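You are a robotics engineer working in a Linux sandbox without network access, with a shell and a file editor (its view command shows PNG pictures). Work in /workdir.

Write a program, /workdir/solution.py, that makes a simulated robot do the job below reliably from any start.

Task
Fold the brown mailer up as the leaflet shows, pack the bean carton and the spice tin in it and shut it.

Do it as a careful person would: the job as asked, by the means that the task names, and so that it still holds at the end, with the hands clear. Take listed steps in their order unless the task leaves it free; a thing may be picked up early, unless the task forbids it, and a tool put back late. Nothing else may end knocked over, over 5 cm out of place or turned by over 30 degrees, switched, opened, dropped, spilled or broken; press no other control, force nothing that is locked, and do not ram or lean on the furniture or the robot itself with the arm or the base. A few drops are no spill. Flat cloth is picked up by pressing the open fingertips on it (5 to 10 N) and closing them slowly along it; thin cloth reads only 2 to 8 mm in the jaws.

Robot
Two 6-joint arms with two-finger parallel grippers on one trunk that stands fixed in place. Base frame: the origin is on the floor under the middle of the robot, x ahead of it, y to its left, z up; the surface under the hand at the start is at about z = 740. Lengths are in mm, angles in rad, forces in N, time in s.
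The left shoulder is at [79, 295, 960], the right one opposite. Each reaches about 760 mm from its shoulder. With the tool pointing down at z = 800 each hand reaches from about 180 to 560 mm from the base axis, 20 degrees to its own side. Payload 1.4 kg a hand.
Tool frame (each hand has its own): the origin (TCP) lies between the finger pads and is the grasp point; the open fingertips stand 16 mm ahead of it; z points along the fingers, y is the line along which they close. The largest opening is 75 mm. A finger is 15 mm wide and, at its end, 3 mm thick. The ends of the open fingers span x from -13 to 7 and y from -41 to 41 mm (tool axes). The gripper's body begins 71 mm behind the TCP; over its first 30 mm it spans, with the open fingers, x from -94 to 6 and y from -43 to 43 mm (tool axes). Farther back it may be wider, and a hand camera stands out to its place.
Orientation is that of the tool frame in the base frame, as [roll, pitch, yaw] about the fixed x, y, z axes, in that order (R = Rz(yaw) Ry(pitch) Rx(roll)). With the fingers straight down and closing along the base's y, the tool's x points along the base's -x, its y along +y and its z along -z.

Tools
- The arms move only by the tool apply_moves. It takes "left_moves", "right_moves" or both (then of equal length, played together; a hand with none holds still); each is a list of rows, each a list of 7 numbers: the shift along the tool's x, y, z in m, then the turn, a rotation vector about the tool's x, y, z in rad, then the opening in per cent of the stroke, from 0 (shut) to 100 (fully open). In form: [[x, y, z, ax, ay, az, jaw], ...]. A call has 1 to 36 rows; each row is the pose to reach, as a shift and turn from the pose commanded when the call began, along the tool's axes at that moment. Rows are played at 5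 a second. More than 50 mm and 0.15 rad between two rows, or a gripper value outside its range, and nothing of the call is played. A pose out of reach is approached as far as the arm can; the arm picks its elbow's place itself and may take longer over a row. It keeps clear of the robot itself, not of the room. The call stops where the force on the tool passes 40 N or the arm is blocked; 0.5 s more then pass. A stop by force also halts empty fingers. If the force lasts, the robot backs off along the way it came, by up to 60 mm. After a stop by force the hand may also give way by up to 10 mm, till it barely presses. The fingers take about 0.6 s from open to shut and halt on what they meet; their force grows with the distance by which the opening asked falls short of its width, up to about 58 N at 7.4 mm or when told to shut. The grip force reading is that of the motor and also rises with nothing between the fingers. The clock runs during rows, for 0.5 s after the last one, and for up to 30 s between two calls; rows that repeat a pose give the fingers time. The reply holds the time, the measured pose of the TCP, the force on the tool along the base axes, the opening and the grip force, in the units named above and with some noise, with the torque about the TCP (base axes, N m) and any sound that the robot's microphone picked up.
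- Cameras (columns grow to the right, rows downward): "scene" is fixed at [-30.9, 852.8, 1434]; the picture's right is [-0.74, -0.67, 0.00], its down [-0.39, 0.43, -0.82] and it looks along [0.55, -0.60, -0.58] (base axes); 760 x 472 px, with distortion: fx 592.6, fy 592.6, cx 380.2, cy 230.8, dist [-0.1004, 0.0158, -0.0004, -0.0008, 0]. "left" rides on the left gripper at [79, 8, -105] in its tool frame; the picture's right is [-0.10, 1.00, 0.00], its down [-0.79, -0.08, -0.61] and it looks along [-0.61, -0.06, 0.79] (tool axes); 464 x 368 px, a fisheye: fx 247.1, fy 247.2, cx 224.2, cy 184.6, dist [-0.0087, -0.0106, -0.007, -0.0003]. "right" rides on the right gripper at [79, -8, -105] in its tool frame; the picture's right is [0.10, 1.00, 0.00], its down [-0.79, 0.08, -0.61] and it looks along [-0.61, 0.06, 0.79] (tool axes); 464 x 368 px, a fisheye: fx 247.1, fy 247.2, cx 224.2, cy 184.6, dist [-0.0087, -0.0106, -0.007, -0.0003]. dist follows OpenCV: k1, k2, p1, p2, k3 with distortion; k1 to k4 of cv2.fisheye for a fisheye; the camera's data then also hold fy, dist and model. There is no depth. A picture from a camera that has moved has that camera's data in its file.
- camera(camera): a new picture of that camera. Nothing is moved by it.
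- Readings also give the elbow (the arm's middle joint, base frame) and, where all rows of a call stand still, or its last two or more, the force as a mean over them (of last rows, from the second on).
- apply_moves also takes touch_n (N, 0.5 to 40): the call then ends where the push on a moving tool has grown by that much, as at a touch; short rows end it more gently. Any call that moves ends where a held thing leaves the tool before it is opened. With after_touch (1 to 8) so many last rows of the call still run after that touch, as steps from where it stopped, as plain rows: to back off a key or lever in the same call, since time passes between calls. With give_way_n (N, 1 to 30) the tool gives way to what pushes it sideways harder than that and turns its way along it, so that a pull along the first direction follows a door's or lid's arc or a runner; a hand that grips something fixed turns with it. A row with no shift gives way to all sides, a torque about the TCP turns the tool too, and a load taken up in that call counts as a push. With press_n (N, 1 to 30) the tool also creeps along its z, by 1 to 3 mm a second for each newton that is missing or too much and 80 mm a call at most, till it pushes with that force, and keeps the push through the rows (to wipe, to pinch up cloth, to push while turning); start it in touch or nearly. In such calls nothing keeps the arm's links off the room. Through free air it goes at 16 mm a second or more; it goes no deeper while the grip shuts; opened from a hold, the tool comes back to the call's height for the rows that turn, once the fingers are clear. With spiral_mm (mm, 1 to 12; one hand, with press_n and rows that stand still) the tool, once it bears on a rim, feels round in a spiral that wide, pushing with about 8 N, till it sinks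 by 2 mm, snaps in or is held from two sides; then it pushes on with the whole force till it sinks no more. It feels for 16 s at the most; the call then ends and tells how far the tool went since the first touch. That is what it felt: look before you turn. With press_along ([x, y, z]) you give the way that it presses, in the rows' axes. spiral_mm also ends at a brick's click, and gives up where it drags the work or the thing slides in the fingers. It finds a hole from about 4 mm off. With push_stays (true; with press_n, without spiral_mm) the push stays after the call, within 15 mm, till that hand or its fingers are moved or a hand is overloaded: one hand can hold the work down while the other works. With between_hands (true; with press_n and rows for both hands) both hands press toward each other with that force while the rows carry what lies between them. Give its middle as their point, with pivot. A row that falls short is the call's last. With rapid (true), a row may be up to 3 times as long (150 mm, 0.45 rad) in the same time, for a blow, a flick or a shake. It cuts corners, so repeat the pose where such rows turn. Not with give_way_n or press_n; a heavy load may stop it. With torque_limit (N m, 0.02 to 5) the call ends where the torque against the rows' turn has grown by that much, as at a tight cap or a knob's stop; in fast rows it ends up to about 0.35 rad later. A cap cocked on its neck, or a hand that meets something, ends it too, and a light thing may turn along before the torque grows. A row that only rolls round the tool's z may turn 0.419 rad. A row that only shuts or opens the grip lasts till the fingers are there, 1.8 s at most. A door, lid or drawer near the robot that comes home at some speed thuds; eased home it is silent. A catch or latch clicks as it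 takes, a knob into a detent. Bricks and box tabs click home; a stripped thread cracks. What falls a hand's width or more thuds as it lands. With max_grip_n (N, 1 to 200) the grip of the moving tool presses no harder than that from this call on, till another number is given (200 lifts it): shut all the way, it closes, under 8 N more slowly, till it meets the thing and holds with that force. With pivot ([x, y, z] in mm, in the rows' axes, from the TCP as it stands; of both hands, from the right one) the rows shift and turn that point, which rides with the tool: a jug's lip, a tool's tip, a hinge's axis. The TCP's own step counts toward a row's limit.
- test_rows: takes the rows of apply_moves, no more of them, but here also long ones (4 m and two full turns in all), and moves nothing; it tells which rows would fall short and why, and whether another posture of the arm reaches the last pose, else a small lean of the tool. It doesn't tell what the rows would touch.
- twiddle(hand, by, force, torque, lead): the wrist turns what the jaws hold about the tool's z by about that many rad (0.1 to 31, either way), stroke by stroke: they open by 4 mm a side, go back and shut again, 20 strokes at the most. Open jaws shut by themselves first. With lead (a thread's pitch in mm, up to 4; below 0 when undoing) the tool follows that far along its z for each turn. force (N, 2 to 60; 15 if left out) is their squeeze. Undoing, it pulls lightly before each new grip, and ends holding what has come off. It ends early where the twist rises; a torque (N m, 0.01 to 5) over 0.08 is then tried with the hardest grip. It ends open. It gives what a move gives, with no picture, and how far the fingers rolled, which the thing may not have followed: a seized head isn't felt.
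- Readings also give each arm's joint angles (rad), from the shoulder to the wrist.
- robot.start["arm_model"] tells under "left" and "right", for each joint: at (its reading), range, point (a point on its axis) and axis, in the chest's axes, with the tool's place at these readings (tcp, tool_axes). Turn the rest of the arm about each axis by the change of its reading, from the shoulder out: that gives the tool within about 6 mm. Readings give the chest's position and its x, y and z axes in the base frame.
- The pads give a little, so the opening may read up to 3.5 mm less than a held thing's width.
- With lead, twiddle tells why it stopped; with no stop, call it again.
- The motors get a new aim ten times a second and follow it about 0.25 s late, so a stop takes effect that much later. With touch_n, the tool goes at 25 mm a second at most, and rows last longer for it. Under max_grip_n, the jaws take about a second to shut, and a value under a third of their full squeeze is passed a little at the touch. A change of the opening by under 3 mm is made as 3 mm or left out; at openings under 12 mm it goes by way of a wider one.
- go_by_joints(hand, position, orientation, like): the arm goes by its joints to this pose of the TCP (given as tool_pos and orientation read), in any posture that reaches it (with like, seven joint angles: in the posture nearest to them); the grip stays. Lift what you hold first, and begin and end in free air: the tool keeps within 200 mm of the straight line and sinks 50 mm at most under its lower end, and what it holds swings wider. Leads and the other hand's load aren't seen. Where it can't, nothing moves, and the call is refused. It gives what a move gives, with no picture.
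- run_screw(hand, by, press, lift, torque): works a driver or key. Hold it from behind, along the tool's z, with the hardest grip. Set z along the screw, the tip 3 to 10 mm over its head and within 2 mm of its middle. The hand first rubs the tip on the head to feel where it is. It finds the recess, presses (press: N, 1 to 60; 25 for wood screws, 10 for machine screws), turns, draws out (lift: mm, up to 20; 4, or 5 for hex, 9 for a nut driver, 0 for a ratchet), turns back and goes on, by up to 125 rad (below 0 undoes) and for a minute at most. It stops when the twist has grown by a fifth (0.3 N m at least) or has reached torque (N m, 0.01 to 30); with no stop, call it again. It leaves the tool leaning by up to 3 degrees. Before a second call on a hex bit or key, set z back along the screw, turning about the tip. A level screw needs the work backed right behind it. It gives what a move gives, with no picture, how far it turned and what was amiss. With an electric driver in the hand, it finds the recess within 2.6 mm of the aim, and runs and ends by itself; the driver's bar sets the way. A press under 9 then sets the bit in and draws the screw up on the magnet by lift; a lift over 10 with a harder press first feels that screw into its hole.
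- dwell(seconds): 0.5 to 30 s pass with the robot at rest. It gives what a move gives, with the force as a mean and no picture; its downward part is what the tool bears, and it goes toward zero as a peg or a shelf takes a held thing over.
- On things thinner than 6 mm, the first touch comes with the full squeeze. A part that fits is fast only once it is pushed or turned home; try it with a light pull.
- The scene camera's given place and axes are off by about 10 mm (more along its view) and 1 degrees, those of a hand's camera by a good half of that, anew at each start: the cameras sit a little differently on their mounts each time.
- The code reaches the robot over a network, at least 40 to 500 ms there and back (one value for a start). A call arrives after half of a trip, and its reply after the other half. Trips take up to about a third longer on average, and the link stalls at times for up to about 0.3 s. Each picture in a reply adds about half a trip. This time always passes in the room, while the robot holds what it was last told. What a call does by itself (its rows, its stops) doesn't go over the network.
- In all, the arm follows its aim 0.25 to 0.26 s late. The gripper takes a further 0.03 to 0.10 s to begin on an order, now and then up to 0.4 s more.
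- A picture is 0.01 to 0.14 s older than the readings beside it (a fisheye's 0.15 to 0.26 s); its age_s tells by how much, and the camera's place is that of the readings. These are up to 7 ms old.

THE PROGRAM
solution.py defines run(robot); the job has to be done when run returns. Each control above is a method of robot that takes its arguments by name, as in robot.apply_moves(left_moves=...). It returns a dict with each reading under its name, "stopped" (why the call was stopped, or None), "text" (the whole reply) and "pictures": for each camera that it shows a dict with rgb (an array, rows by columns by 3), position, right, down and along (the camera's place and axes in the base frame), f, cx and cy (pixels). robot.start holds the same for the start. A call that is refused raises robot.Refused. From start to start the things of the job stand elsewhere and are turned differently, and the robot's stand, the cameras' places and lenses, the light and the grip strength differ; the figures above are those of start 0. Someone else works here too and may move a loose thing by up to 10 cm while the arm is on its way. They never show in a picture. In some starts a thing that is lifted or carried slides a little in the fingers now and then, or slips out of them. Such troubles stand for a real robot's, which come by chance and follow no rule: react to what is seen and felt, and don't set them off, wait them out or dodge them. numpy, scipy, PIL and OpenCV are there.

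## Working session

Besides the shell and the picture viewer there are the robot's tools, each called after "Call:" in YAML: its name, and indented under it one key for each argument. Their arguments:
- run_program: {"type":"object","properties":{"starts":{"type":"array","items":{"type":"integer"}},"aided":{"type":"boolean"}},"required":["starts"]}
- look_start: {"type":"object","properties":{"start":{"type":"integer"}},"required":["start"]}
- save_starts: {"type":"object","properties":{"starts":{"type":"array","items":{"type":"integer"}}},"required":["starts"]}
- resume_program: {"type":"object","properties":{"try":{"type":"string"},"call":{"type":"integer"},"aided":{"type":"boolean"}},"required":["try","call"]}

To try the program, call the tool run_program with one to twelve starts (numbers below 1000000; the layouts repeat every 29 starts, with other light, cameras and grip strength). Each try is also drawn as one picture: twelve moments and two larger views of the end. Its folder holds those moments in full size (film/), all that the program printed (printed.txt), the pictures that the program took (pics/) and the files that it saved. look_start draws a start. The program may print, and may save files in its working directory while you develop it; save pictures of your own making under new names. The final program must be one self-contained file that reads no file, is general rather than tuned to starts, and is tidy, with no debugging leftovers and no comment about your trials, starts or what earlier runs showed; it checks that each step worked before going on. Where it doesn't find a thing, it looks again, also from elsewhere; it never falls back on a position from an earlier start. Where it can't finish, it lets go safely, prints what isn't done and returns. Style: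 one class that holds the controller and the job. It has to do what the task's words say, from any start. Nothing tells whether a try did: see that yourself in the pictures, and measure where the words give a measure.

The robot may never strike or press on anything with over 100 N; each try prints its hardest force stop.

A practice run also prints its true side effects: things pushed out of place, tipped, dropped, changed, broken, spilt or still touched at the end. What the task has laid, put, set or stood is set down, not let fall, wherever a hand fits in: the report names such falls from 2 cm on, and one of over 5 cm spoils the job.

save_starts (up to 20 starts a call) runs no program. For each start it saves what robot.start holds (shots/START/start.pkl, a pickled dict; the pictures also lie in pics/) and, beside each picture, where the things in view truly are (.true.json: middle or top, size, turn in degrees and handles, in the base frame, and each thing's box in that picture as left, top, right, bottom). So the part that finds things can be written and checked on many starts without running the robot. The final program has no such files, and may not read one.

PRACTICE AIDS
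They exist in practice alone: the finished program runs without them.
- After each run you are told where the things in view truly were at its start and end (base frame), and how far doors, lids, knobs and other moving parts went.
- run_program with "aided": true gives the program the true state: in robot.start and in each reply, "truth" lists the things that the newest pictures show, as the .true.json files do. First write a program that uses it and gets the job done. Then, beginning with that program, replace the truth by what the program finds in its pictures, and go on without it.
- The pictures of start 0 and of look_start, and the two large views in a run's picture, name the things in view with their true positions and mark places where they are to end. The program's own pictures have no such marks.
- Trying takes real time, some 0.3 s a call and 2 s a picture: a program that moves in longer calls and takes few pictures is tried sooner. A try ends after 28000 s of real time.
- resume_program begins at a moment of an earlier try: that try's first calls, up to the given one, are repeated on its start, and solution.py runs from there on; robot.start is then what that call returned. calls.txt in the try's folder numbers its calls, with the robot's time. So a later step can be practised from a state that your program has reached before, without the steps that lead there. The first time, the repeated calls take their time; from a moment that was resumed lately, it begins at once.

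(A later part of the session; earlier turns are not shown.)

```bash
cd /workdir && cat src/30_motion.py
```

```text
class Packer:
    """The controller and the job."""

    def __init__(self, robot):
        self.robot = robot
        self.reply = robot.start
        self.arms = {hand: self.new_arm(hand) for hand in HANDS}
        self.box = BENCH
        self.folds = dict.fromkeys(HINGES, 0.0)
        self.places = {}
        self.table = self.top = self.area = self.edge = None
        self.room = np.full(PLAN.shape[:2], 99.0)
        self.tabs, self.packed = Counter(), set()
        self.pinned, self.tries = None, Counter()
        self.assign('right')

    # ---- Arms

    def new_arm(self, hand):
        model, chest = self.reply['arm_model'][hand], vec(*self.reply['chest position'])
        read, picture = self.read_pose(hand), self.reply['pictures'][hand]
        arm = SimpleNamespace(
            zero=np.array(model['at'])[JOINTS], limits=np.array(model['range'])[JOINTS],
            points=np.array(model['point'])[JOINTS] + chest,
            axes=np.array([unit(model['axis'][joint]) for joint in JOINTS]),
            tool=pose(orthonormal(np.transpose(model['tool_axes'])), model['tcp'] + chest),
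            mount=inv(read) @ camera_pose(picture), grey=np.zeros(3),
            lens=vec(picture['f'], picture['cx'], picture['cy'], *picture['dist']),
            bias=np.zeros(6), offset=np.zeros(3), shift=np.zeros(3), drift=np.zeros(6), told=read)
        arm.q = arm.pull = self.read_joints(hand)
        arm.way = Way(read[:3, :3], apply(read, TIP), np.zeros(3), STROKE)
        return arm

    def read_pose(self, hand):
        axes = Rotation.from_euler('xyz', self.reply[hand + '_orientation']).as_matrix()
        return pose(axes, self.reply[hand + '_tool_pos'])

    def read_joints(self, hand):
        return np.array(self.reply[hand + '_joint angles'])[JOINTS]

    def read_force(self, hand):
        return np.array(self.reply.get(hand + '_mean force', self.reply[hand + '_wrist_force']))

    def read_gap(self, hand):
        return self.reply[hand + '_finger_gap']

    def tool_pose(self, hand):
        """Where the tool truly is, as far as is known."""
        arm = self.arms[hand]
        return pose(origin=arm.shift) @ forward(arm, self.read_joints(hand) + arm.bias)

    def call(self, control, **arguments):
        self.reply = getattr(self.robot, control)(**arguments)
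        self.tabs[self.mirror[0]] += self.reply['text'].count('click')
        return self.reply

    def picture(self, camera):
        return self.robot.camera(camera=camera)['pictures'][camera]

    def reaches(self, hand, way, margin=.2):
        """Whether the hand gets to the way well within its joints' ranges and off the trunk."""
        arm = self.arms[hand]
        if ((WRIST[:, :3] - TIP) @ way.axes[0] + way.tip[0] - WRIST[:, 3]).min() < TRUNK:
            return False
        way = shifted(way, 12 * unit(way.tip - arm.points[1]))
        q = inverse(arm, way)
        return (q is not None and np.abs(arm.limits.T - q).min() > margin
                and norm(way_at(arm, q).axes - way.axes) < .01)

    def command(self, arm, way):
        """The pose to ask of the soft joints so that the tips get to the way with its force."""
        q = inverse(arm, way, arm.q)
        if q is None:
            raise Snag('a pose is out of reach')
        wrench = np.r_[way.force, np.cross(way.axes @ TIP, way.force)]
        pull = q + jacobian(*chain(arm, q)).T @ wrench / 1000 / STIFFNESS
        arm.drift = np.clip(arm.drift + (pull - arm.pull) / (.4 * FRICTION), -1, 1)
        arm.q, arm.pull, arm.way = q, pull, way
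        return forward(arm, pull - arm.bias + SAG + FRICTION * arm.drift)

    def settle(self, hand):
        """Take the place where the hand has got to as its aim."""
        arm = self.arms[hand]
        arm.q = arm.pull = self.read_joints(hand) + arm.bias
        arm.way = shifted(way_at(arm, arm.q), -arm.shift)._replace(gap=arm.way.gap)

    def legs(self, ways):
        """Per leg of the ways, each moving hand's aim; a pin answers the working hand's push."""
        last = {hand: self.arms[hand].way for hand in HANDS}
        for index in range(max(map(len, ways.values()))):
            leg = {}
            for hand, path in ways.items():
                way = path[min(index, len(path) - 1)]
                leg[hand] = way._replace(tip=way.tip - self.arms[hand].shift,
                                         gap=last[hand].gap if way.gap is None else way.gap)
            if self.pinned and self.helper not in ways:
                answer = leg[self.worker].force * [-.6, -.6, 0] - self.pinned * UP
                leg[self.helper] = last[self.helper]._replace(force=answer)
            last.update(leg)
            yield leg

    def play(self, ways, step=30, hold=0, **options):
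        """Move the hands through their ways together, by at most step a row."""
        rows = []
        for leg in self.legs(ways):
            starts = {hand: self.arms[hand].way for hand in leg}
            count = max(max(norm(b.tip - a.tip) / step, norm(unspin(a.axes.T @ b.axes)) / .13,
                            norm(b.force - a.force) / 5, .5)
                        for a, b in zip(starts.values(), leg.values()))
            for share in np.linspace(0, 1, int(np.ceil(count - .01)) + 1)[1:]:
                row = {}
                for hand in leg:
                    way = blend(starts[hand], leg[hand], share)
                    row[hand] = self.command(self.arms[hand], way), way.gap
                rows += self.bridge(rows[-1] if rows else None, row)
        rows += rows[-1:] * hold
        for _ in range(12):
            rows = self.bridge(None, rows[0]) + rows[1:]
            rows = rows[self.send(rows[:36], options):]
            if not rows:
                return
        raise Snag('a pose is out of reach')

    def bridge(self, before, row):
        """The row, after as many rows as the controller needs between it and the one before."""
        starts = {hand: before[hand][0] if before else self.arms[hand].told for hand in row}
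        steps = {hand: untwist(inv(starts[hand]) @ row[hand][0]) for hand in row}
        count = 1 + int(max(max(norm(s[:3]) / 48, norm(s[3:]) / .145) for s in steps.values()))
        return [{hand: (starts[hand] @ twist(steps[hand] * index / count), row[hand][1])
                 for hand in row} for index in range(1, count + 1)]

    def send(self, rows, options):
        """Play rows of poses and gaps; gives how many were played."""
        poses = {hand: [self.arms[hand].told] + [row[hand][0] for row in rows] for hand in rows[0]}
        reply = self.call('apply_moves', **options, **{
            hand + '_moves': [[*untwist(inv(poses[hand][0]) @ row[hand][0]) / np.repeat([1000, 1], 3),
                               np.clip(100 * row[hand][1] / STROKE, 0, 100)] for row in rows]
            for hand in poses})
        if reply['stopped']:
            for hand in HANDS:
                self.arms[hand].told = self.read_pose(hand)
            slipped = re.search(r'row (\d+).*held thing left', reply['text'])
            if not slipped:
                raise Snag(reply['stopped'])
            return max(1, int(slipped[1]))
        count, lacks = len(rows), dict.fromkeys(poses, 0)
        for hand, row, mm, rad in re.findall(SHORTFALL, reply['text']):
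            count, lacks[hand] = int(row), float(mm) + 200 * float(rad)
        for hand in poses:
            before, step = poses[hand][count - 1], untwist(inv(poses[hand][count - 1]) @ poses[hand][count])
            share = 1 - lacks[hand] / (norm(step[:3]) + 200 * norm(step[3:]) + 1e-6)
            self.arms[hand].told = before @ twist(max(0, share) * step)
        if count == len(rows) and max(lacks.values()) > 20:
            raise Snag('a pose is out of reach')
        return count

    def surfaces(self):
        """Points all over the mailer and the items, as they are known to stand."""
        points = [apply(self.box, placed(FACES, list(panel_frames(self.folds).values())))]
        return np.concatenate(points + [apply(place, block(item).points)
                                        for item, place in self.places.items() if place is not None])

    def clearance(self, hand, load):
        """A function that tells how near the arm comes to anything at given joint angles."""
        arm, other = self.arms[hand], self.arms[HANDS[hand == 'left']]
        others, sizes = balls(other, other.q, other.way.gap)
        things = KDTree(self.surfaces())

        def at(q):
            middles, radii = balls(arm, q, arm.way.gap)
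            radii[-1] += load
            gaps = np.minimum(things.query(middles)[0], (cdist(middles, others) - sizes).min(1))
            x, _, z = middles[6:].T
            near = [z - TABLE, np.hypot(np.maximum(x - 157, 0), np.maximum(z - 1000, 0)),
                    lookup(self.room, cells(middles[6:]), 99) + np.maximum(z - TABLE - 300, 30)]
            gaps[6:] = np.min([gaps[6:], *near], 0)
            return (gaps - radii).min()

        return at

    def find_path(self, hand, way, load):
        """Joint angles that lead to the way, the shortest of the paths that keep best clear."""
        arm, clearance = self.arms[hand], self.clearance(hand, load)
        nodes = [arm.q, inverse(arm, shifted(way, -arm.shift))]
        if nodes[1] is None:
            raise Snag('a pose is out of reach')
        tried = {}
        while True:
            lengths = cdist(nodes * LEVERS, nodes * LEVERS) + 1
            for edge, cost in tried.items():
                lengths[edge] = lengths[edge[::-1]] = lengths[edge] + cost
            before = shortest_path(lengths, indices=1, return_predecessors=True)[1]
            edges = [(0, before[0])]
            while edges[-1][1] != 1:
                edges.append((edges[-1][1], before[edges[-1][1]]))
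            fresh = [edge for edge in edges if edge not in tried]
            for a, b in fresh:
                steps = np.linspace(nodes[a], nodes[b], 2 + int(lengths[a, b] / 20))
                cramps = [max(0, 22 - clearance(q)) ** 2 for q in steps]
                tried[a, b] = tried[b, a] = np.mean(cramps) * lengths[a, b] / 8
            if len(nodes) == 2 and tried[0, 1] > 30:
                nodes += self.detours(arm, nodes)
            elif not fresh:
                return np.concatenate([
                    np.linspace(nodes[a], nodes[b], 2 + int(norm((nodes[a] - nodes[b]) * LEVERS) / 32))[1:]
                    for a, b in edges])

    def detours(self, arm, ends):
        """Joint angles with the hand drawn back, up or to its own side from both ends of a move."""
        nodes, side = [], vec(0, np.sign(arm.points[0, 1]), 0)
        for q in (*ends, np.mean(ends, 0)):
            way = way_at(arm, q)
            nodes += [inverse(arm, shifted(way, up * UP - back * way.axes[:, 2] + out * side), q)
                      for back, up, out in DETOURS]
            nodes += [np.clip(q - rise * vec(0, .3, .3, -.3, 0, 0), *(arm.limits + (.15, -.15)).T)
                      for rise in (1, 2)]
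        return [q for q in nodes if q is not None]

    def jump(self, hand, way, load=0):
        """Go to a way through free air, with a load that reaches this far round the fingertips."""
        arm = self.arms[hand]
        gap = arm.way.gap if way.gap is None else min(way.gap, arm.way.gap)
        path = [way_at(arm, q)._replace(gap=gap) for q in self.find_path(hand, way, load)]
        self.play({hand: path + [way]}, step=45)

    def withdraw(self):
        """Ease off, let go and draw the hands back along their fingers, the working one first."""
        for hand in (self.worker, self.helper):
            self.settle(hand)
            arm, gap = self.arms[hand], self.read_gap(hand)
            way = shifted(arm.way, arm.shift)._replace(gap=min(STROKE, gap + 26) if gap > 1.5 else 0)
            with suppress(Snag):
                self.play({hand: [way]}, hold=2, max_grip_n=200)
                for distance in (50, 80, 110)[:1 if way.tip[2] > TABLE + 90 else 3]:
                    self.play({hand: [shifted(way, distance * (.3 * UP - way.axes[:, 2]))]}, step=20)
            self.pinned = None
        for hand in HANDS:
            self.settle(hand)

    # ---- Moves in the mailer's frame

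    def assign(self, worker, side=1):
        """Name the working hand; with side -1 all ways are mirrored to the mailer's left."""
        self.worker, self.helper = worker, HANDS[worker == 'left']
        self.mirror = vec(side, 1, 1)

    def way(self, axes, tip, force=(0, 0, 0), gap=None):
        frame = self.box[:3, :3] * self.mirror
        return Way(frame @ axes * self.mirror[[1, 0, 2]], apply(self.box, tip * self.mirror),
                   frame @ force, gap)

    def work(self, *ways, **options):
        self.play({self.worker: ways}, **options)

    def help(self, *ways, **options):
        self.play({self.helper: ways}, **options)

    def let_go(self, gap):
        """Open the working hand where it is."""
        arm = self.arms[self.worker]
        self.work(shifted(arm.way, arm.shift)._replace(gap=gap), hold=2, max_grip_n=200)

    def tip(self, hand):
        return apply(inv(self.box) @ self.tool_pose(hand), TIP) * self.mirror

    def land(self, hand, way):
        """Lower the fingertips onto the surface on which the way lies, and learn their height."""
        self.play({hand: [way._replace(tip=way.tip + 7 * UP)]})
        for depth in range(-3, 16, 2):
            self.play({hand: [way._replace(tip=way.tip - depth * UP)]}, step=3, hold=1)
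            height = apply(self.tool_pose(hand), TIP)[2] - way.tip[2]
            push = self.read_force(hand)[2]
            if push > 9 or (push > 4.5 and height + depth > 2.5):
                self.arms[hand].shift = self.arms[hand].shift - (height + .07 * push) * UP
                return
        raise Snag('the fingers have met no surface')

    def bear_down(self, hand, way, push):
        """Press the fingertips on a surface; gives the force to ask for that push."""
        arm = self.arms[hand]
        self.land(hand, way)
        self.settle(hand)
        anchor = arm.way._replace(tip=arm.way.tip + arm.shift)
        self.play({hand: [anchor._replace(force=-.6 * push * UP)]}, hold=1)
        asked = push * np.clip(.6 * push / max(self.read_force(hand)[2], 1), .5, 1.5)
        self.play({hand: [anchor._replace(force=-asked * UP)]}, hold=1)
        return asked

    def pin(self, axes, x, y, push=20):
        """Hold the mailer's floor down with the helping hand while the other one works."""
        self.jump(self.helper, self.way(axes, (x, y, 50), gap=0))
        self.pinned = self.bear_down(self.helper, self.way(axes, (x, y, 3)), push)

    def let_up(self, hand, height=25):
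        arm = self.arms[hand]
        eased = arm.way._replace(tip=arm.way.tip + arm.shift, force=np.zeros(3))
        self.play({hand: [eased, eased._replace(tip=eased.tip + height * UP)]})

    def unpin(self, height=25):
        self.pinned = None
        self.let_up(self.helper, height)
```

```bash
cd /workdir && cat src/50_job.py
```

```text
    # ---- Moving the blank

    def slide(self, goal, push=13):
        """Drag the blank toward the goal under two fingertips, which go farther as they slip on it."""
        beyond = nudged(goal, *.17 * (goal - self.box)[:2, 3], .17 * wrap(yaw_of(goal) - yaw_of(self.box)))
        end, ways = self.plan_slide(self.route(self.box, beyond, MAILER.points))
        for hand in HANDS:
            first = ways[hand][0]
            self.jump(hand, shifted(first, 50 * UP))
            self.land(hand, first)
            self.play({hand: [first._replace(force=-push * UP)]})
            ways[hand] = [b._replace(force=push * (.45 * (b.tip - a.tip) / max(norm(b.tip - a.tip), 2) - UP))
                          for a, b in zip(ways[hand], ways[hand][1:])]
        for first in range(0, len(ways['left']), 4):
            self.play({hand: ways[hand][first:first + 4] for hand in HANDS}, step=8, hold=1)
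            for hand in HANDS:
                height = apply(self.tool_pose(hand), TIP)[2] - TABLE - 3 + .07 * push
                self.arms[hand].shift = self.arms[hand].shift - np.clip(height, -1.5, 1.5) * UP
        self.box = nudged(end, *.2 * (self.box - end)[:2, 3], .2 * wrap(yaw_of(self.box) - yaw_of(end)))
        for hand in HANDS:
            self.let_up(hand, 60)

    # ---- Folding

    def pry(self, axes, edge, inward, hinge, push, lift, upto, follow=0):
        """Raise a panel that lies flat by the friction of a fingertip pushed against its edge."""
        edge, inward, hinge = vec(*edge, 0), vec(*inward, 0), vec(*hinge, 0)
        before = edge - 10 * inward
        self.jump(self.worker, self.way(axes, before + 25 * UP, gap=0))
        self.land(self.worker, self.way(axes, before))
        height = 2
        for inset in (-10, -4, 3, 5):
            self.work(self.way(axes, edge + inset * inward + height * UP), step=5, hold=1)
            height += .7 * (1.3 - self.tip(self.worker)[2])
        self.work(*[self.way(axes, edge + 3 * inward - UP, share * push * inward - 3 * UP)
                    for share in (0, 0, .33, .67, 1)], hold=1)
        ways = []
        for angle in range(0, upto + 1, 2):
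            swing = hinged(hinge, np.cross(UP, inward), angle)
            point = apply(swing, edge + .5 * UP)
            force = swing[:3, :3] @ (push * inward + lift * min(1, angle / 18) * UP)
            turned = spin(follow * unspin(swing[:3, :3])) @ axes
            ways.append(self.way(turned, point + 3 * inward, force))
        self.work(*ways)
        self.work(self.way(turned, point - 8 * inward + 5 * UP),
                  self.way(turned, before + (point[2] + 5) * UP), step=20)

    def on_wall(self, end, angle, reach=58, depth=None, force=1):
        """A way with the fingertips at the outer face of the back (end 1) or the front wall."""
        c, s = cos_sin(angle)
        outward, inward = vec(0, end * c, s), vec(0, -end * s, c)
        depth = np.interp(angle, [70, 130], [4.5, 2]) if depth is None else depth
        tip = vec(28 * (end < 0), end * 61.7, 1.5) + reach * outward - depth * inward
        if end > 0:
            axes = across(np.interp(angle, [12, 25, 50, 70, 136, 155], [62, 66, 66, 58, 44, 28]),
                          np.interp(angle, [65, 110], [22, 12]))
        else:
            axes = across(np.interp(angle, [60, 136], [-55, -46]), 15)
        load = np.interp(angle, [105, 132, 144], [300, 500, 900] if end > 0 else [300, 300, 650])
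        drag = np.interp(angle, [128, OVER, 152], [0, .45, .15]) * (end > 0)
        return self.way(axes, np.maximum(tip, (-np.inf, -np.inf, 2)),
                        force * load / reach * (inward - drag * outward), 0)

    def wall_angle(self, end):
        """The angle of a wall, as told by the fingertips that press on it."""
        _, y, z = self.tip(self.worker) - vec(0, end * 61.7, 1.5)
        return np.degrees(np.arctan2(z, end * y) - np.arcsin(2 / np.hypot(y, z)))

    def raise_wall(self, end):
        """Get behind a wall that stands off the table, and push it well past upright."""
        rest = self.folds[WALLS[end]]
        start = min(70, rest)
        behind = self.on_wall(end, max(0, start - 12), 95, 12, 0)
        self.jump(self.worker, shifted(behind, 25 * UP * (end < 0)))
        self.work(behind, self.on_wall(end, start, 58, 14, 0), step=15)
        for angles in np.array_split(np.linspace(start, OVER, 16), 4):
            self.work(*[self.on_wall(end, a, force=np.interp(a, [rest, 125], [.2, 1])) for a in angles],
                      hold=1)

    def crease_wall(self, end, target=153):
        """Press a raised wall down to the target, so that it will spring back to upright."""
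        angle = OVER
        for _ in range(8):
            short = target - self.wall_angle(end)
            if short < 1.5 or norm(self.read_force(self.worker)) > 26:
                break
            angles = angle + np.linspace(0, min(5, short + 1), 4)[1:]
            self.work(*[self.on_wall(end, a) for a in angles], hold=1)
            angle = angles[-1]
        self.folds[WALLS[end]] = min(86, .647 * (self.wall_angle(end) - 18))
        self.work(self.on_wall(end, OVER), step=6)

    def release_wall(self, end):
        easing = [self.on_wall(end, a, force=np.interp(a, [90, 150], [0, .8])) for a in range(130, 80, -10)]
        self.work(*easing, self.on_wall(end, 70, 70, 25, 0))

    def bend_front(self, target):
        """Reach under the lid and tip the floor up, so that the pinned front wall takes a set."""
        def lifting(angle, force=0):
            swing = hinged(vec(0, -61.6, 1.5), (1, 0, 0), angle)
            return self.way(across(62, 22), apply(swing, (0, 116, -2)), force * swing[:3, 2])

        self.work(*[self.way(across(lean, 22), (0, y, z)) for lean, y, z in UNDER_LID], step=15)
        for angles in np.array_split(np.arange(5, target + 1, 5), 4):
            self.work(*[lifting(a, 2) for a in angles], hold=1)
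        self.work(*[lifting(a) for a in range(target, 4, -10)])

    def carry(self, goal):
        """Slide the half-folded mailer to the goal by its front wall."""
        c, s = cos_sin(self.folds['front'])
        grip = vec(25, -61.6 - 42 * c, 42 * s)
        axes = across(0, next((tilt for tilt in (15, 22, 29) if self.reaches(
            self.worker, self.way(across(0, tilt), grip + 70 * UP), .1)), 36))
        self.jump(self.worker, self.way(axes, grip + 70 * UP, gap=36))
        self.work(self.way(axes, grip), hold=1)
        self.work(self.way(axes, grip, gap=0), hold=3, max_grip_n=20)
        self.settle(self.worker)
        arm = self.arms[self.worker]
        held = inv(self.box) @ pose(arm.way.axes, arm.way.tip + arm.shift + 3 * UP)
        points = placed(MAILER, list(panel_frames(self.folds).values()))
        poses = [frame @ held for frame in self.route(self.box, goal, points)]
        ways = [Way(frame[:3, :3], frame[:3, 3], np.zeros(3), 0) for frame in poses]
        self.work(*ways, hold=2)
        self.box = goal
        self.work(ways[-1]._replace(tip=ways[-1].tip - 3 * UP, gap=36), hold=3, max_grip_n=200)
        self.let_up(self.worker, 70)

    def fold_ear(self, end, target):
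        """Sweep the front (end -1) or the back ear in and past square, low over the floor."""
        axes = aim(135, 47) @ rz(106) if end > 0 else aim(160, 52) @ rz(76)

        def behind(angle):
            c, s = cos_sin(angle)
            return self.way(axes, (100 + 44 * c + 5 * s, end * (64 - 44 * s + 6 * c), 16))

        self.jump(self.worker, self.way(axes, (195, end * 114, 45), gap=0))
        self.work(self.way(axes, (180, end * 114, 15)), self.way(axes, (128, end * 114, 15)))
        self.work(*[behind(a) for a in [*range(-50, target, 20), target]], step=12, hold=1)
        self.work(behind(110), self.way(axes, (130, end * 10, 25)), self.way(axes, (205, end * 10, 70)))

    def draw_upright(self, end):
        """Pull a long wall in by its ear, so that the ear does not stand out over the side wall."""
        def on_ear(angle, gap, push=0, back=0):
            swing = hinged(vec(0, end * 61.7, 1.5), (end, 0, 0), angle - 90)
            axes = swing[:3, :3] @ along(0, 46 if end > 0 else 22)
            tip = apply(swing, (100, 28 if end > 0 else -22, 33)) - back * axes[:, 2]
            return self.way(axes, tip, push * vec(0, -.6 * end, -.8), gap)

        rest = np.clip(self.folds[WALLS[end]], 72, 88)
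        self.jump(self.worker, on_ear(rest, 36, back=70))
        self.work(on_ear(rest, 36), hold=1)
        self.work(on_ear(rest, 0), hold=4, max_grip_n=25)
        self.work(on_ear(92, 0, 8), step=3, hold=2)
        self.work(on_ear(88, 0))
        self.let_go(36)
        self.work(on_ear(88, 36, back=70))

    def roll_side(self):
        """Raise a side wall, roll its inner wall over the ears and pinch the two together."""
        def finger(x, z, lean, force=(0, 0, 0), gap=0):
            return self.way(along(lean, 25), vec(x, -8, z) + ry(lean) @ (gap / 2, 0, 0), force, gap)

        def on_outer(angle):
            c, s = cos_sin(angle)
            reach, depth = np.interp(angle, [30, 70], [118, 110]), np.interp(angle, [20, 45], [12, 3])
            return finger(103.3 + reach * c + depth * s, max(3, 1.5 + reach * s - depth * c), 58,
                          2.2 * vec(-s, 0, c), np.interp(angle, [45, 90], [0, 58]))

        def on_inner(angle):
            c, s = cos_sin(angle)
            x, z = 103.3 - 42 * s + 3 * c, 69.5 + 42 * c + 3 * s
            return finger(x, z, min(58, np.degrees(np.arctan2(z - 55, 111 - x))),
                          np.interp(angle, [70, 110], [5, 3]) * vec(-c * (c > 0), 0, -s),
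                          min(58, np.hypot(z - 55, 111 - x)))

        side = self.mirror[0]
        if self.folds['ridge', side] + self.folds['inner', side] > 60:
            self.jump(self.worker, finger(180, 75, 56, gap=58))
            self.work(finger(111, 87, 56, gap=58), *map(on_inner, (40, 55, 70)), step=12)
        else:
            under = np.clip(self.height(('inner', side)) - 13, 4, 9)
            self.jump(self.worker, finger(262, 30, 45))
            self.work(finger(262, under + 2, 58), finger(222, under, 58), step=15)
            self.work(*map(on_outer, range(10, 91, 10)), step=15)
            self.work(*map(on_inner, range(10, 71, 15)), step=12)
        self.work(*map(on_inner, range(80, 111, 10)), step=12)
        for x, z, gap in ((64, 46, 46), (68, 40, 43), (72, 32, 40), (76, 24, 36)):
            self.work(finger(x, z, 0, -3 * UP, gap), step=8, hold=1)
            if self.read_force(self.worker)[2] > 11:
                break
        self.work(finger(x, z, 0, gap=gap)._replace(gap=0), hold=4, max_grip_n=25)
        self.work(self.way(along(0, 25), (100, -8, z)), hold=2)
        if self.read_gap(self.worker) > 33:
            raise Snag('the inner wall has caught on the ears')

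    def press_ridge(self, side, gap, limit):
        """From astride a rolled wall, press on its top with the palm, up to the limit or a click."""
        axes, y, z, clicks = along(0, 46), 28, 21, self.tabs[side]
        self.let_go(max(12, self.read_gap(self.worker)) + 5)
        self.work(self.way(axes, (100, y, 27)), step=8)
        closing = [*np.arange(self.read_gap(self.worker) - 3.5, 13, -3.5), gap]
        self.work(*[self.way(axes, (100, y, 24), gap=narrower) for narrower in closing],
                  hold=5, max_grip_n=200 if gap else 14)
        for _ in range(14):
            _, drag, push = self.box[:3, :3].T @ self.read_force(self.worker)
            if push > limit or self.tabs[side] > clicks:
                break
            if self.read_gap(self.worker) < gap - .8:
                self.let_go(15)
                self.work(self.way(axes, (100, y, z), gap=gap), hold=4)
            y, z = y + np.clip(.6 * drag, -5, 2) * (push > 6), z - np.interp(push, [6, 30], [3.5, 1.5])
            self.work(self.way(axes, (100, y, z)), step=3, hold=1)
        self.work(self.way(axes, (100, y, min(z + 8, 22))), self.way(axes, (100, 28, 22)), step=5)

    def press_tabs(self, side):
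        """Press the tabs into their slots; one that rests on its slot's rim needs a squeeze as well."""
        self.pinned = 13
        for gap, limit in ((10, 27), (0, 29), (10, 33), (0, 33)):
            if not self.tabs[side]:
                self.press_ridge(side, gap, limit)
        self.press_ridge(side, 10, 26)
        self.let_go(36)
        self.work(self.way(along(0, 25), (100, -8, 110)))
```

```bash
cd /workdir && cat src/00_head.py; cat dev/harness.py
```

```text
"""Folds a roll-end mailer up from its flat blank, packs a carton and a tin in it and shuts it.

Lengths are in mm, forces in N, angles in degrees (joint angles in rad). The mailer's own frame
lies on the table under the middle of its floor, y toward the lid and x toward its right side.
"""
import re
from collections import Counter, namedtuple
from contextlib import suppress
from copy import deepcopy
from functools import partial
from itertools import permutations, product
from types import SimpleNamespace

import cv2
import numpy as np
from numpy.lib.stride_tricks import sliding_window_view
from numpy.linalg import inv, norm
from scipy.linalg import block_diag
from scipy.ndimage import map_coordinates
from scipy.sparse.csgraph import shortest_path
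from scipy.spatial import KDTree
from scipy.spatial.distance import cdist
from scipy.spatial.transform import Rotation

HANDS = ('left', 'right')
SIDES = (1, -1)
TABLE = 740.0
UP = np.array([0.0, 0.0, 1.0])
TIP = np.array([5.0, 0.0, 16.0])                    # the fingertips' middle in the tool frame
STROKE = 75.0
JOINTS = [0, 1, 3, 4, 5, 6]                         # the readings that belong to real joints
STIFFNESS = np.array([300, 330, 330, 16, 16, 9.0])  # N m per rad
FRICTION = np.radians([.07, .3, .17, .8, .8, .7])   # how far a joint trails its command
SAG = np.radians([0, 0, 0, .45, 0, -.15])
WRIST = np.array([[88, 0, -122, 18], [-45, 0, -235, 48], [-112, 0, -175, 33], [-44, 0, -80, 50]])
TRUNK = 178                                         # the balls of WRIST stay ahead of this x
LEVERS = np.array([400, 350, 300, 200, 170, 110.0])  # how far a rad of each joint moves the hand
LINK_BALLS = np.array([(1.5, 50), (1.75, 53), (2, 66), (2.25, 58), (2.5, 50), (2.75, 52), (3, 47),
                       (4, 52), (5, 35)])           # place along the chain of joints, radius
HAND_BALLS = np.array([(-44, 0, -130, 32), (-68, 18, -86, 33), (-20, 18, -86, 33), (45, 0, -120, 16),
                       (84, 0, -120, 20), (-24, 10, -42, 28), (-6, 4, -10, 15), (3, 1, 10, 6.0)])
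DETOURS = ((0, 40, 0), (0, 110, 0), (0, 200, 0), (50, 0, 0), (120, 0, 0), (120, 80, 0), (0, 0, 70),
           (0, 60, 150), (0, 160, 150))             # back along the fingers, up, outward
SHORTFALL = r'(left|right) hand out of reach.*?row (\d+).*?short by ([\d.]+) mm and ([\d.]+) rad'

Way = namedtuple('Way', 'axes tip force gap')


class Snag(Exception):
    """A step has not worked."""


def vec(*values):
    return np.array(values, float)


def unit(v):
    return np.asarray(v, float) / norm(v)


def cos_sin(degrees):
    return np.cos(np.radians(degrees)), np.sin(np.radians(degrees))


def wrap(degrees):
    return (degrees + 180) % 360 - 180


def spin(vector):
    return cv2.Rodrigues(np.asarray(vector, float))[0]


def unspin(axes):
    return Rotation.from_matrix(axes).as_rotvec()


def rx(degrees):
    return spin([np.radians(degrees), 0, 0])


def ry(degrees):
    return spin([0, np.radians(degrees), 0])


def rz(degrees):
    return spin([0, 0, np.radians(degrees)])


def pose(axes=np.eye(3), origin=(0, 0, 0)):
    matrix = np.eye(4)
    matrix[:3, :3], matrix[:3, 3] = axes, origin
    return matrix


def flat_pose(x, y, yaw):
    return pose(rz(yaw), (x, y, TABLE))


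def yaw_of(frame):
    return np.degrees(np.arctan2(frame[1, 0], frame[0, 0]))


def twist(six):
    return pose(spin(six[3:]), six[:3])


def untwist(frame):
    return np.r_[frame[:3, 3], unspin(frame[:3, :3])]


def hinged(point, axis, degrees):
    axes = spin(np.radians(degrees) * np.asarray(axis, float))
    return pose(axes, point - axes @ point)


def apply(frame, points):
    return np.asarray(points, float) @ frame[:3, :3].T + frame[:3, 3]


def aim(azimuth, tilt):
    """Tool axes whose fingers lean by tilt from straight down toward the azimuth."""
    return rz(azimuth) @ ry(-tilt) @ np.diag([-1.0, 1, -1])


def shifted(way, step):
    return way._replace(tip=way.tip + step)


def blend(a, b, share):
    """The way that lies this share of the way from a to b."""
    return Way(a.axes @ spin(share * unspin(a.axes.T @ b.axes)),
               *(u + share * (v - u) for u, v in zip(a[1:], b[1:])))


def chain(arm, q):
    """The tool's pose at these joint angles, and the joints' axes and places."""
    frame, axes, points = np.eye(4), [], []
    for axis, point, angle in zip(arm.axes, arm.points, q - arm.zero):
        axes.append(frame[:3, :3] @ axis)
        points.append(apply(frame, point))
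        frame = frame @ hinged(point, axis, np.degrees(angle))
    return frame @ arm.tool, np.array(axes), np.array(points)


def forward(arm, q):
    return chain(arm, q)[0]


def jacobian(frame, axes, points):
    return np.r_[np.cross(axes, frame[:3, 3] - points).T, axes.T]


def way_at(arm, q):
    frame = forward(arm, q)
    return Way(frame[:3, :3], apply(frame, TIP) + arm.shift, np.zeros(3), None)


def balls(arm, q, gap):
    """Middles and radii of balls that cover the arm, from the shoulder out to the fingertips."""
    frame, _, points = chain(arm, q)
    links = np.transpose([np.interp(LINK_BALLS[:, 0], range(6), values) for values in points.T])
    half = HAND_BALLS + np.outer(HAND_BALLS[:, 2] > -50, (0, gap / 2, 0, 0))
    hand = np.r_[half, half * (1, -1, 1, 1)]
    return np.r_[links, apply(frame, hand[:, :3])] + arm.shift, np.r_[LINK_BALLS[:, 1], hand[:, 3]]


def inverse(arm, way, q=None):
    """Joint angles that put the fingertips at the way, if need be a little turned, or None."""
    origin = way.tip - way.axes @ TIP
    if q is None:
        bearing = np.arctan2(*(origin - arm.points[0])[1::-1])
        q = vec(bearing * arm.axes[0, 2], .7, 1.4, 1, 1.57, 0)
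    low, high = arm.limits.T + arm.bias + [[.04], [-.04]]
    for count in range(70):
        frame, axes, points = chain(arm, q)
        weight = np.repeat([1, 200 if count < 40 else 25], 3)
        error = np.r_[way.tip - apply(frame, TIP), unspin(way.axes @ frame[:3, :3].T)]
        if norm(weight * error) < .05:
            return q
        slopes = jacobian(frame @ pose(origin=TIP), axes, points) * weight[:, None]
        urge = slopes.T @ (weight * error)
        free = ((q > low) | (urge > 0)) & ((q < high) | (urge < 0))
        step = np.linalg.solve((slopes * free).T @ (slopes * free) + 25 * np.eye(6), urge * free)
        q = np.clip(q + step * .4 / max(.4, np.abs(step).max()), low, high)
    return q if norm(error[:3]) < 1.5 and norm(error[3:]) < .15 else None
import sys,os,glob,pickle,inspect,copy
sys.path.insert(0,'/workdir/dev')
SRC=''.join(open(f).read()+('' if f.endswith(('30_motion.py',)) or int(os.path.basename(f)[:2])>=30 else '\n\n') for f in sorted(glob.glob('/workdir/src/[0-9]*.py')))
open('sol.py','w').write(SRC)
exec(compile(SRC,'sol.py','exec')); del run
np.set_printoptions(precision=1,suppress=True,linewidth=160)
import lib,cal,box as BX
np.set_printoptions(precision=0,suppress=True,linewidth=160)
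NAMES={'front wall':'front','back wall':'back','lid':'lid','tuck flap':'tuck'}
for s_,S_ in (('right',1),('left',-1)):
    for a_,c_ in (('front ear',)*2,('back ear',)*2,('lid wing','wing'),('outer wall','outer'),('wall top','ridge'),('inner wall','inner')): NAMES[s_+' '+a_]=(c_,S_)
SHORT={k:(k if isinstance(k,str) else {'front ear':'fear','back ear':'bear','ridge':'top'}.get(k[0],k[0])+'RL'[k[1]<0]) for k in HINGES}
def tfolds(truth): return {NAMES[n]:t['now'] for n,t in truth.items() if n in NAMES}
def tbox(truth): t=truth['brown mailer']; return flat_pose(*t['centre'][:2],t['yaw'])
class Dev(Packer):
    aided=True; verbose=False; clear=False
    def __init__(s,robot):
        Packer.__init__(s,robot); s.n=0; s.truth={}; s.boot(); s.note(robot.start)
    def boot(s): s.states={}; s.shots=[]; s.trace=open('trace.txt','w'); s.warned=set()
    def note(s,r):
        for t in r.get('truth',[]) or []: s.truth[t['name'].replace('brown mailer ','')]=t
    def snap(s):
        d={k:v for k,v in s.__dict__.items() if k not in('robot','states','shots','trace','warned','table','room','area','top','rec')}; d['reply']={k:v for k,v in s.reply.items() if k!='pictures'}
        s.states[s.n]=pickle.dumps(d)
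    def save(s): s.snap(); s.states['maps']=(s.table,s.room); pickle.dump(s.states,open('states.pkl','wb')); pickle.dump(s.shots,open('shots.pkl','wb')); s.trace.flush()
    def out(s,*a,show=False):
        print(*a,file=s.trace)
        if show or s.verbose: print(*a)
    def call(s,control,**kw):
        s.n+=1; r=Packer.call(s,control,**kw); s.note(r)
        extra=[l[:130] for l in r['text'].split('\n') if l and not l.startswith(('t:','left_','right_','chest','left joints','right joints','stops so far','hardest press','left picture','right picture','picture'))]
        if extra and control!='camera': s.out('  [%d]'%s.n,extra)
        return r
    def where(s):
        for f in inspect.stack(0)[2:]:
            if f.function not in('play','work','help','jump','land','bear_down','let_up'): return '%s:%d'%(f.function,f.lineno)
    def status(s,tag='',hands=None,show=False):
        o='[%d] %s'%(s.n,tag)
        for h in ([s.worker] if hands is None else hands): o+=' %s(%.0f %.0f %.1f) F(%.0f %.0f %.0f)'%(h[0],*s.tip(h),*(s.box[:3,:3].T@s.read_force(h)*s.mirror))+(' g%.1f/%.0f'%(s.read_gap(h),s.reply[h+'_grip_force']) if s.read_gap(h)>1 else '')
        if 'brown mailer' in s.truth:
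            m=s.truth['brown mailer']; b=' | %d %d %d %d%s '%(*m['centre'],m['yaw'],' tilt %s'%m['tilt'] if m['tilt'] else ''); o+=b if show or b!=getattr(s,'lastb',0) else ' | '; s.lastb=b
            f=tfolds(s.truth); old=getattr(s,'shown',{}); o+=' '.join('%s=%.0f'%(SHORT[k],a) for k,a in f.items() if abs(a-old.get(k,0))>(1.5 if not show else -1) and (not show or abs(a)>1))
            s.shown={k:a if abs(a-old.get(k,0))>1.5 else old.get(k,0) for k,a in f.items()}
        s.out(o,show=show)
    def check(s):
        if not(s.clear and 'brown mailer' in s.truth): return
        ang={SHORT[k]:a for k,a in tfolds(s.truth).items()}; M=tbox(s.truth)
        for h in HANDS:
            for m in BX.check(h,inv(M)@s.tool_pose(h),s.read_gap(h)/.75,ang,M,lim=5,q0=s.read_joints(h)).split(' | '):
                if m and not m.startswith(('tip','fing')) and (h,m) not in s.warned: s.warned.add((h,m)); s.out('     !',h,m)
        g=BX.gap(s.tool_pose('left'),s.tool_pose('right'))
        if -500<g<8: s.out('     ! GAP',g)
    def command(s,arm,way):
        r=Packer.command(s,arm,way); s.rec.append((HANDS[arm is s.arms['right']],arm.q.copy(),way.gap,arm.shift)); return r
    def pathcheck(s,f0,qs,M):
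        import coll
        f1=tfolds(s.truth) if s.aided else s.folds; worst={}
        ang={SHORT[k]:a for k,a in f0.items()}; moving={SHORT[k] for k in f0 if abs(f0[k]-f1.get(k,0))>6}
        for n,(p,*_) in BX.PAN.items():
            if p in moving: moving.add(n)
        for i,(h,q,gap,sh) in enumerate(s.rec):
            qs[h]=q; G=inv(M)@pose(origin=sh)@forward(s.arms[h],q)
            g=coll.gapq(qs['left'],qs['right'])
            if g<12 and g<worst.get('GAP',(99,))[0]: worst['GAP']=(g,apply(G,TIP))
            for m in BX.check(h,G,gap/.75,ang,M,lim=4,q0=q).split(' | '):
                if not m or m.startswith(('tip','fing','UNR')) or m.split()[0].split('-')[-1] in moving: continue
                k,v=m.rsplit(' ',1); k=h[0]+' '+k
                if float(v)<worst.get(k,(999,))[0]: worst[k]=(float(v),apply(G,TIP))
        worst={k:v for k,v in worst.items() if (k,round(v[0])) not in getattr(s,'said',())}; s.said=getattr(s,'said',set())|{(k,round(v[0])) for k,v in worst.items()}
        if worst: s.out('     !',' '.join('%s %.0f@%s'%(k,v,str(p.round()).replace('. ',' ').replace('  ',' ')) for k,(v,p) in worst.items()))
    def play(s,ways,**kw):
        s.snap(); s.rec=[]; f0=dict(tfolds(s.truth) if s.aided else s.folds); qs={h:s.arms[h].q for h in HANDS}
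        M=tbox(s.truth) if s.aided else s.box
        try: Packer.play(s,ways,**kw)
        finally:
            if inspect.stack(0)[1].function!='land':
                s.status(s.where(),list(ways))
                if s.clear: s.pathcheck(f0,qs,M)
            s.rec=[]
    def jump(s,*a): s.snap(); s.rec=[]; Packer.jump(s,*a)
    def land(s,h,w): Packer.land(s,h,w); s.out('   land',h,'%.1f'%s.arms[h].shift[2],s.read_force(h))
    def picture(s,c):
        s.snap(); s.n+=1; r=s.robot.camera(camera=c); s.note(r); p=r['pictures'][c]
        s.shots.append(dict(n=s.n,cam=c,pic=p,truth=copy.deepcopy(s.truth),state=s.states[s.n-1])); return p
    pic=picture
    def tpark(s,name,h,to):
        t=s.truth[name]; c=vec(*t['centre'][:2],743); rad=np.degrees(np.arctan2(c[1]-(300 if h=='left' else -300),c[0]-60))
        R=aim((t['yaw']-rad+90)%180-90+rad,15); W=lambda p,z,g=None: Way(R,vec(p[0],p[1],z),np.zeros(3),g)
        s.jump(h,W(c,800)); s.play({h:[W(c,790,75),W(c,745)]},hold=2); s.play({h:[W(c,745,0)]},hold=3,max_grip_n=12)
        s.play({h:[W(c,790),W(to,790),W(to,750)]},hold=1); s.play({h:[W(to,744)]},step=4,hold=1); s.play({h:[W(to,744,75)]},hold=2,max_grip_n=200); s.play({h:[W(to,830)]})
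    def away(s,h): s.jump(h,Way(aim(20 if h=='right' else -20,0),vec(320,300 if h=='left' else -300,880),np.zeros(3),None))
    def peek(s):
        s.box=s.toff@tbox(s.truth); s.folds.update(tfolds(s.truth))
    def calibrate(s,views):
        r=Packer.calibrate(s,views)
        if s.aided: s.toff=s.box@inv(tbox(s.truth))
        return r
    chop=()
    def cornering(s,lid,tuck,ease=0):
        if sys._getframe(1).f_code.co_name=='lead_tuck' and s.aided: s.out('   lead_tuck: ask %.0f %.0f ease %.1f; seen %.0f %.0f'%(lid,tuck,ease,s.folds['lid'],s.folds['tuck']))
        return Packer.cornering(s,lid,tuck,ease)
    def view_mailer(s):
        V=Packer.view_mailer(s); s.shots[-1]['track']=(len(V),s.hinges); return V
    def inspect(s,hinges):
        s.hinges=hinges; Packer.inspect(s,hinges)
        if 'brown mailer' in s.truth:
            b=s.toff@tbox(s.truth); t=tfolds(s.truth)
            s.status('track',[]); s.out('   seen off (%.0f %.0f %.1f)'%(*(s.box-b)[:2,3],wrap(yaw_of(s.box)-yaw_of(b))),*['%s %.0f/%.0f'%(SHORT[k],s.folds[k],t[k]) for k in t if k in hinges or abs(s.folds[k]-t[k])>6],*[i.name[-3:] for i in s.packed])
    def work(s,*ways,**kw):
        if sys._getframe(1).f_code.co_name in s.chop and len(ways)>3:
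            for i in range(0,len(ways),2): Packer.work(s,*ways[i:i+2],**kw); s.pic('scene')
        else: Packer.work(s,*ways,**kw)
    def attempt(s,act,*a):
        def wrapped(*a):
            try: act(*a)
            except Snag as e:
                import traceback; s.out('SNAG',str(e)[:90],*['%s:%d'%(x.name,x.lineno) for x in traceback.extract_tb(e.__traceback__)[1:] if x.name not in('play','work','help','send','jump')]); raise
        return Packer.attempt(s,wrapped,*a)
    def do(s,until=99,most=99,tries=3):
        """run steps till the first one not done has this index"""
        s.marks=[]
        for _ in range(most):
            todo=[(i,x) for i,x in enumerate(s.steps()) if not x.done]
            if not todo or todo[0][0]>=until: break
            i,st=todo[0]
            if s.tries[st.name]>=TRIES: raise Snag('again and again: '+st.name)
            s.snap(); s.out('== %d %s [%d]'%(i,st.name,s.n)); s.stage=i; s.marks.append('%d:%d'%(i,s.n))
            if not s.advance(st): raise Snag('no inspection')
def resume(robot,run,n):
    st=pickle.load(open(glob.glob('/workdir/runs/%s*/states.pkl'%run)[0],'rb')); s=Dev.__new__(Dev); s.__dict__.update(__import__('compat').loads(st[n],sys.modules[__name__])); s.robot=robot; s.boot(); s.table,s.room=st['maps']; s.area=s.room>-130; s.top=grown(s.table,35); s.rec=[]; s.tabs=Counter(s.__dict__.get('tabs',{})); s.__dict__.setdefault('packed',set()); s.__dict__.setdefault('tries',Counter()); return s
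def guard(s,f):
    try: f(s)
    except Snag as e: s.out('SNAG',e,show=True); import traceback; print([(x.name,x.lineno) for x in traceback.extract_tb(e.__traceback__)][3:])
    except Exception as e:
        import traceback; print('CRASH',repr(e)[:200],[(x.name,x.lineno) for x in traceback.extract_tb(e.__traceback__)][2:])
    finally: s.status('end',[],show=True); print(*getattr(s,'marks',[])); s.save()

class Dry(Dev):
    """No robot: moves are only checked."""
    aided=False; clear=True; robot=SimpleNamespace(Refused=KeyboardInterrupt)
    def attempt(s,act,*a): act(*a); return True
    def call(s,c,**k): s.n+=1; return dict(stopped=None,text='')
    def snap(s): pass
    def status(s,tag='',*a,**k): s.tag=tag
    def out(s,*a,**k): print(s.tag,*a)
    def tool_pose(s,h): a=s.arms[h]; return pose(origin=a.shift)@forward(a,a.q)
    def read_force(s,h): return np.zeros(3)
    def settle(s,h): pass
    def land(s,h,w): s.play({h:[w]})
    def bear_down(s,h,w,p): s.play({h:[w]}); return p
def dry(run,n,box=None,**folds):
    st=pickle.load(open(glob.glob('/workdir/runs/%s*/states.pkl'%run)[0],'rb')); s=Dry.__new__(Dry); s.__dict__.update(__import__('compat').loads(st[n],sys.modules[__name__])); s.tag=''; s.table,s.room=st['maps']; s.rec=[]
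    s.folds.update(tfolds(s.truth)); s.box=tbox(s.truth) if box is None else flat_pose(*box)
    for k in HINGES:
        if SHORT[k] in folds: s.folds[k]=folds[SHORT[k]]
    return s
def clearance(s,h,way,skip=('base',),parts_skip=('tip',),**ang):
    """min distance hand-panels, (value,what); None if out of reach"""
    import coll
    q=inverse(s.arms[h],way)
    if q is None: return (-99,'unreach'),None
    a={SHORT[k]:v for k,v in s.folds.items()}; a.update(ang); G=inv(s.box)@forward(s.arms[h],q); C=coll.centres(h,q)
    parts={k:(apply(G,P),r) for k,(P,r) in BX.handpts((way.gap or 0)/.75).items() if k not in parts_skip}; parts['wrist']=(apply(inv(s.box),C[6:13]),coll.SP[6:13,4]-3)
    o=[((BX.pdist(apply(inv(F),P),BX.PAN[n][3])-r).min(),k+'-'+n) for n,F in BX.panels(a).items() if n not in skip for k,(P,r) in parts.items()]
    o+=[((C[7:,0]-coll.SP[7:,4]).min()-165,'trunk'),(np.degrees(np.abs(s.arms[h].limits.T-q).min())-5,'limit')]
    o+=[((parts[k][0][:,2]-parts[k][1]).min(),k+'-table') for k in ('body','cam','wrist')]
    v=min(o); return (round(v[0]),v[1]),q
def resync(s):
    """take over a try whose commanded poses are not known"""
    s.reply=s.robot.start; s.note(s.robot.start); s.call('dwell',seconds=.5)
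    for h in HANDS:
        p=s.read_pose(h); p[2,3]+=15
        s.call('go_by_joints',hand=h,position=list(p[:3,3]),orientation=list(Rotation.from_matrix(p[:3,:3]).as_euler('xyz')),like=list(s.reply[h+'_joint angles']))
        s.arms[h].told=p
    for h in HANDS: s.settle(h)
```

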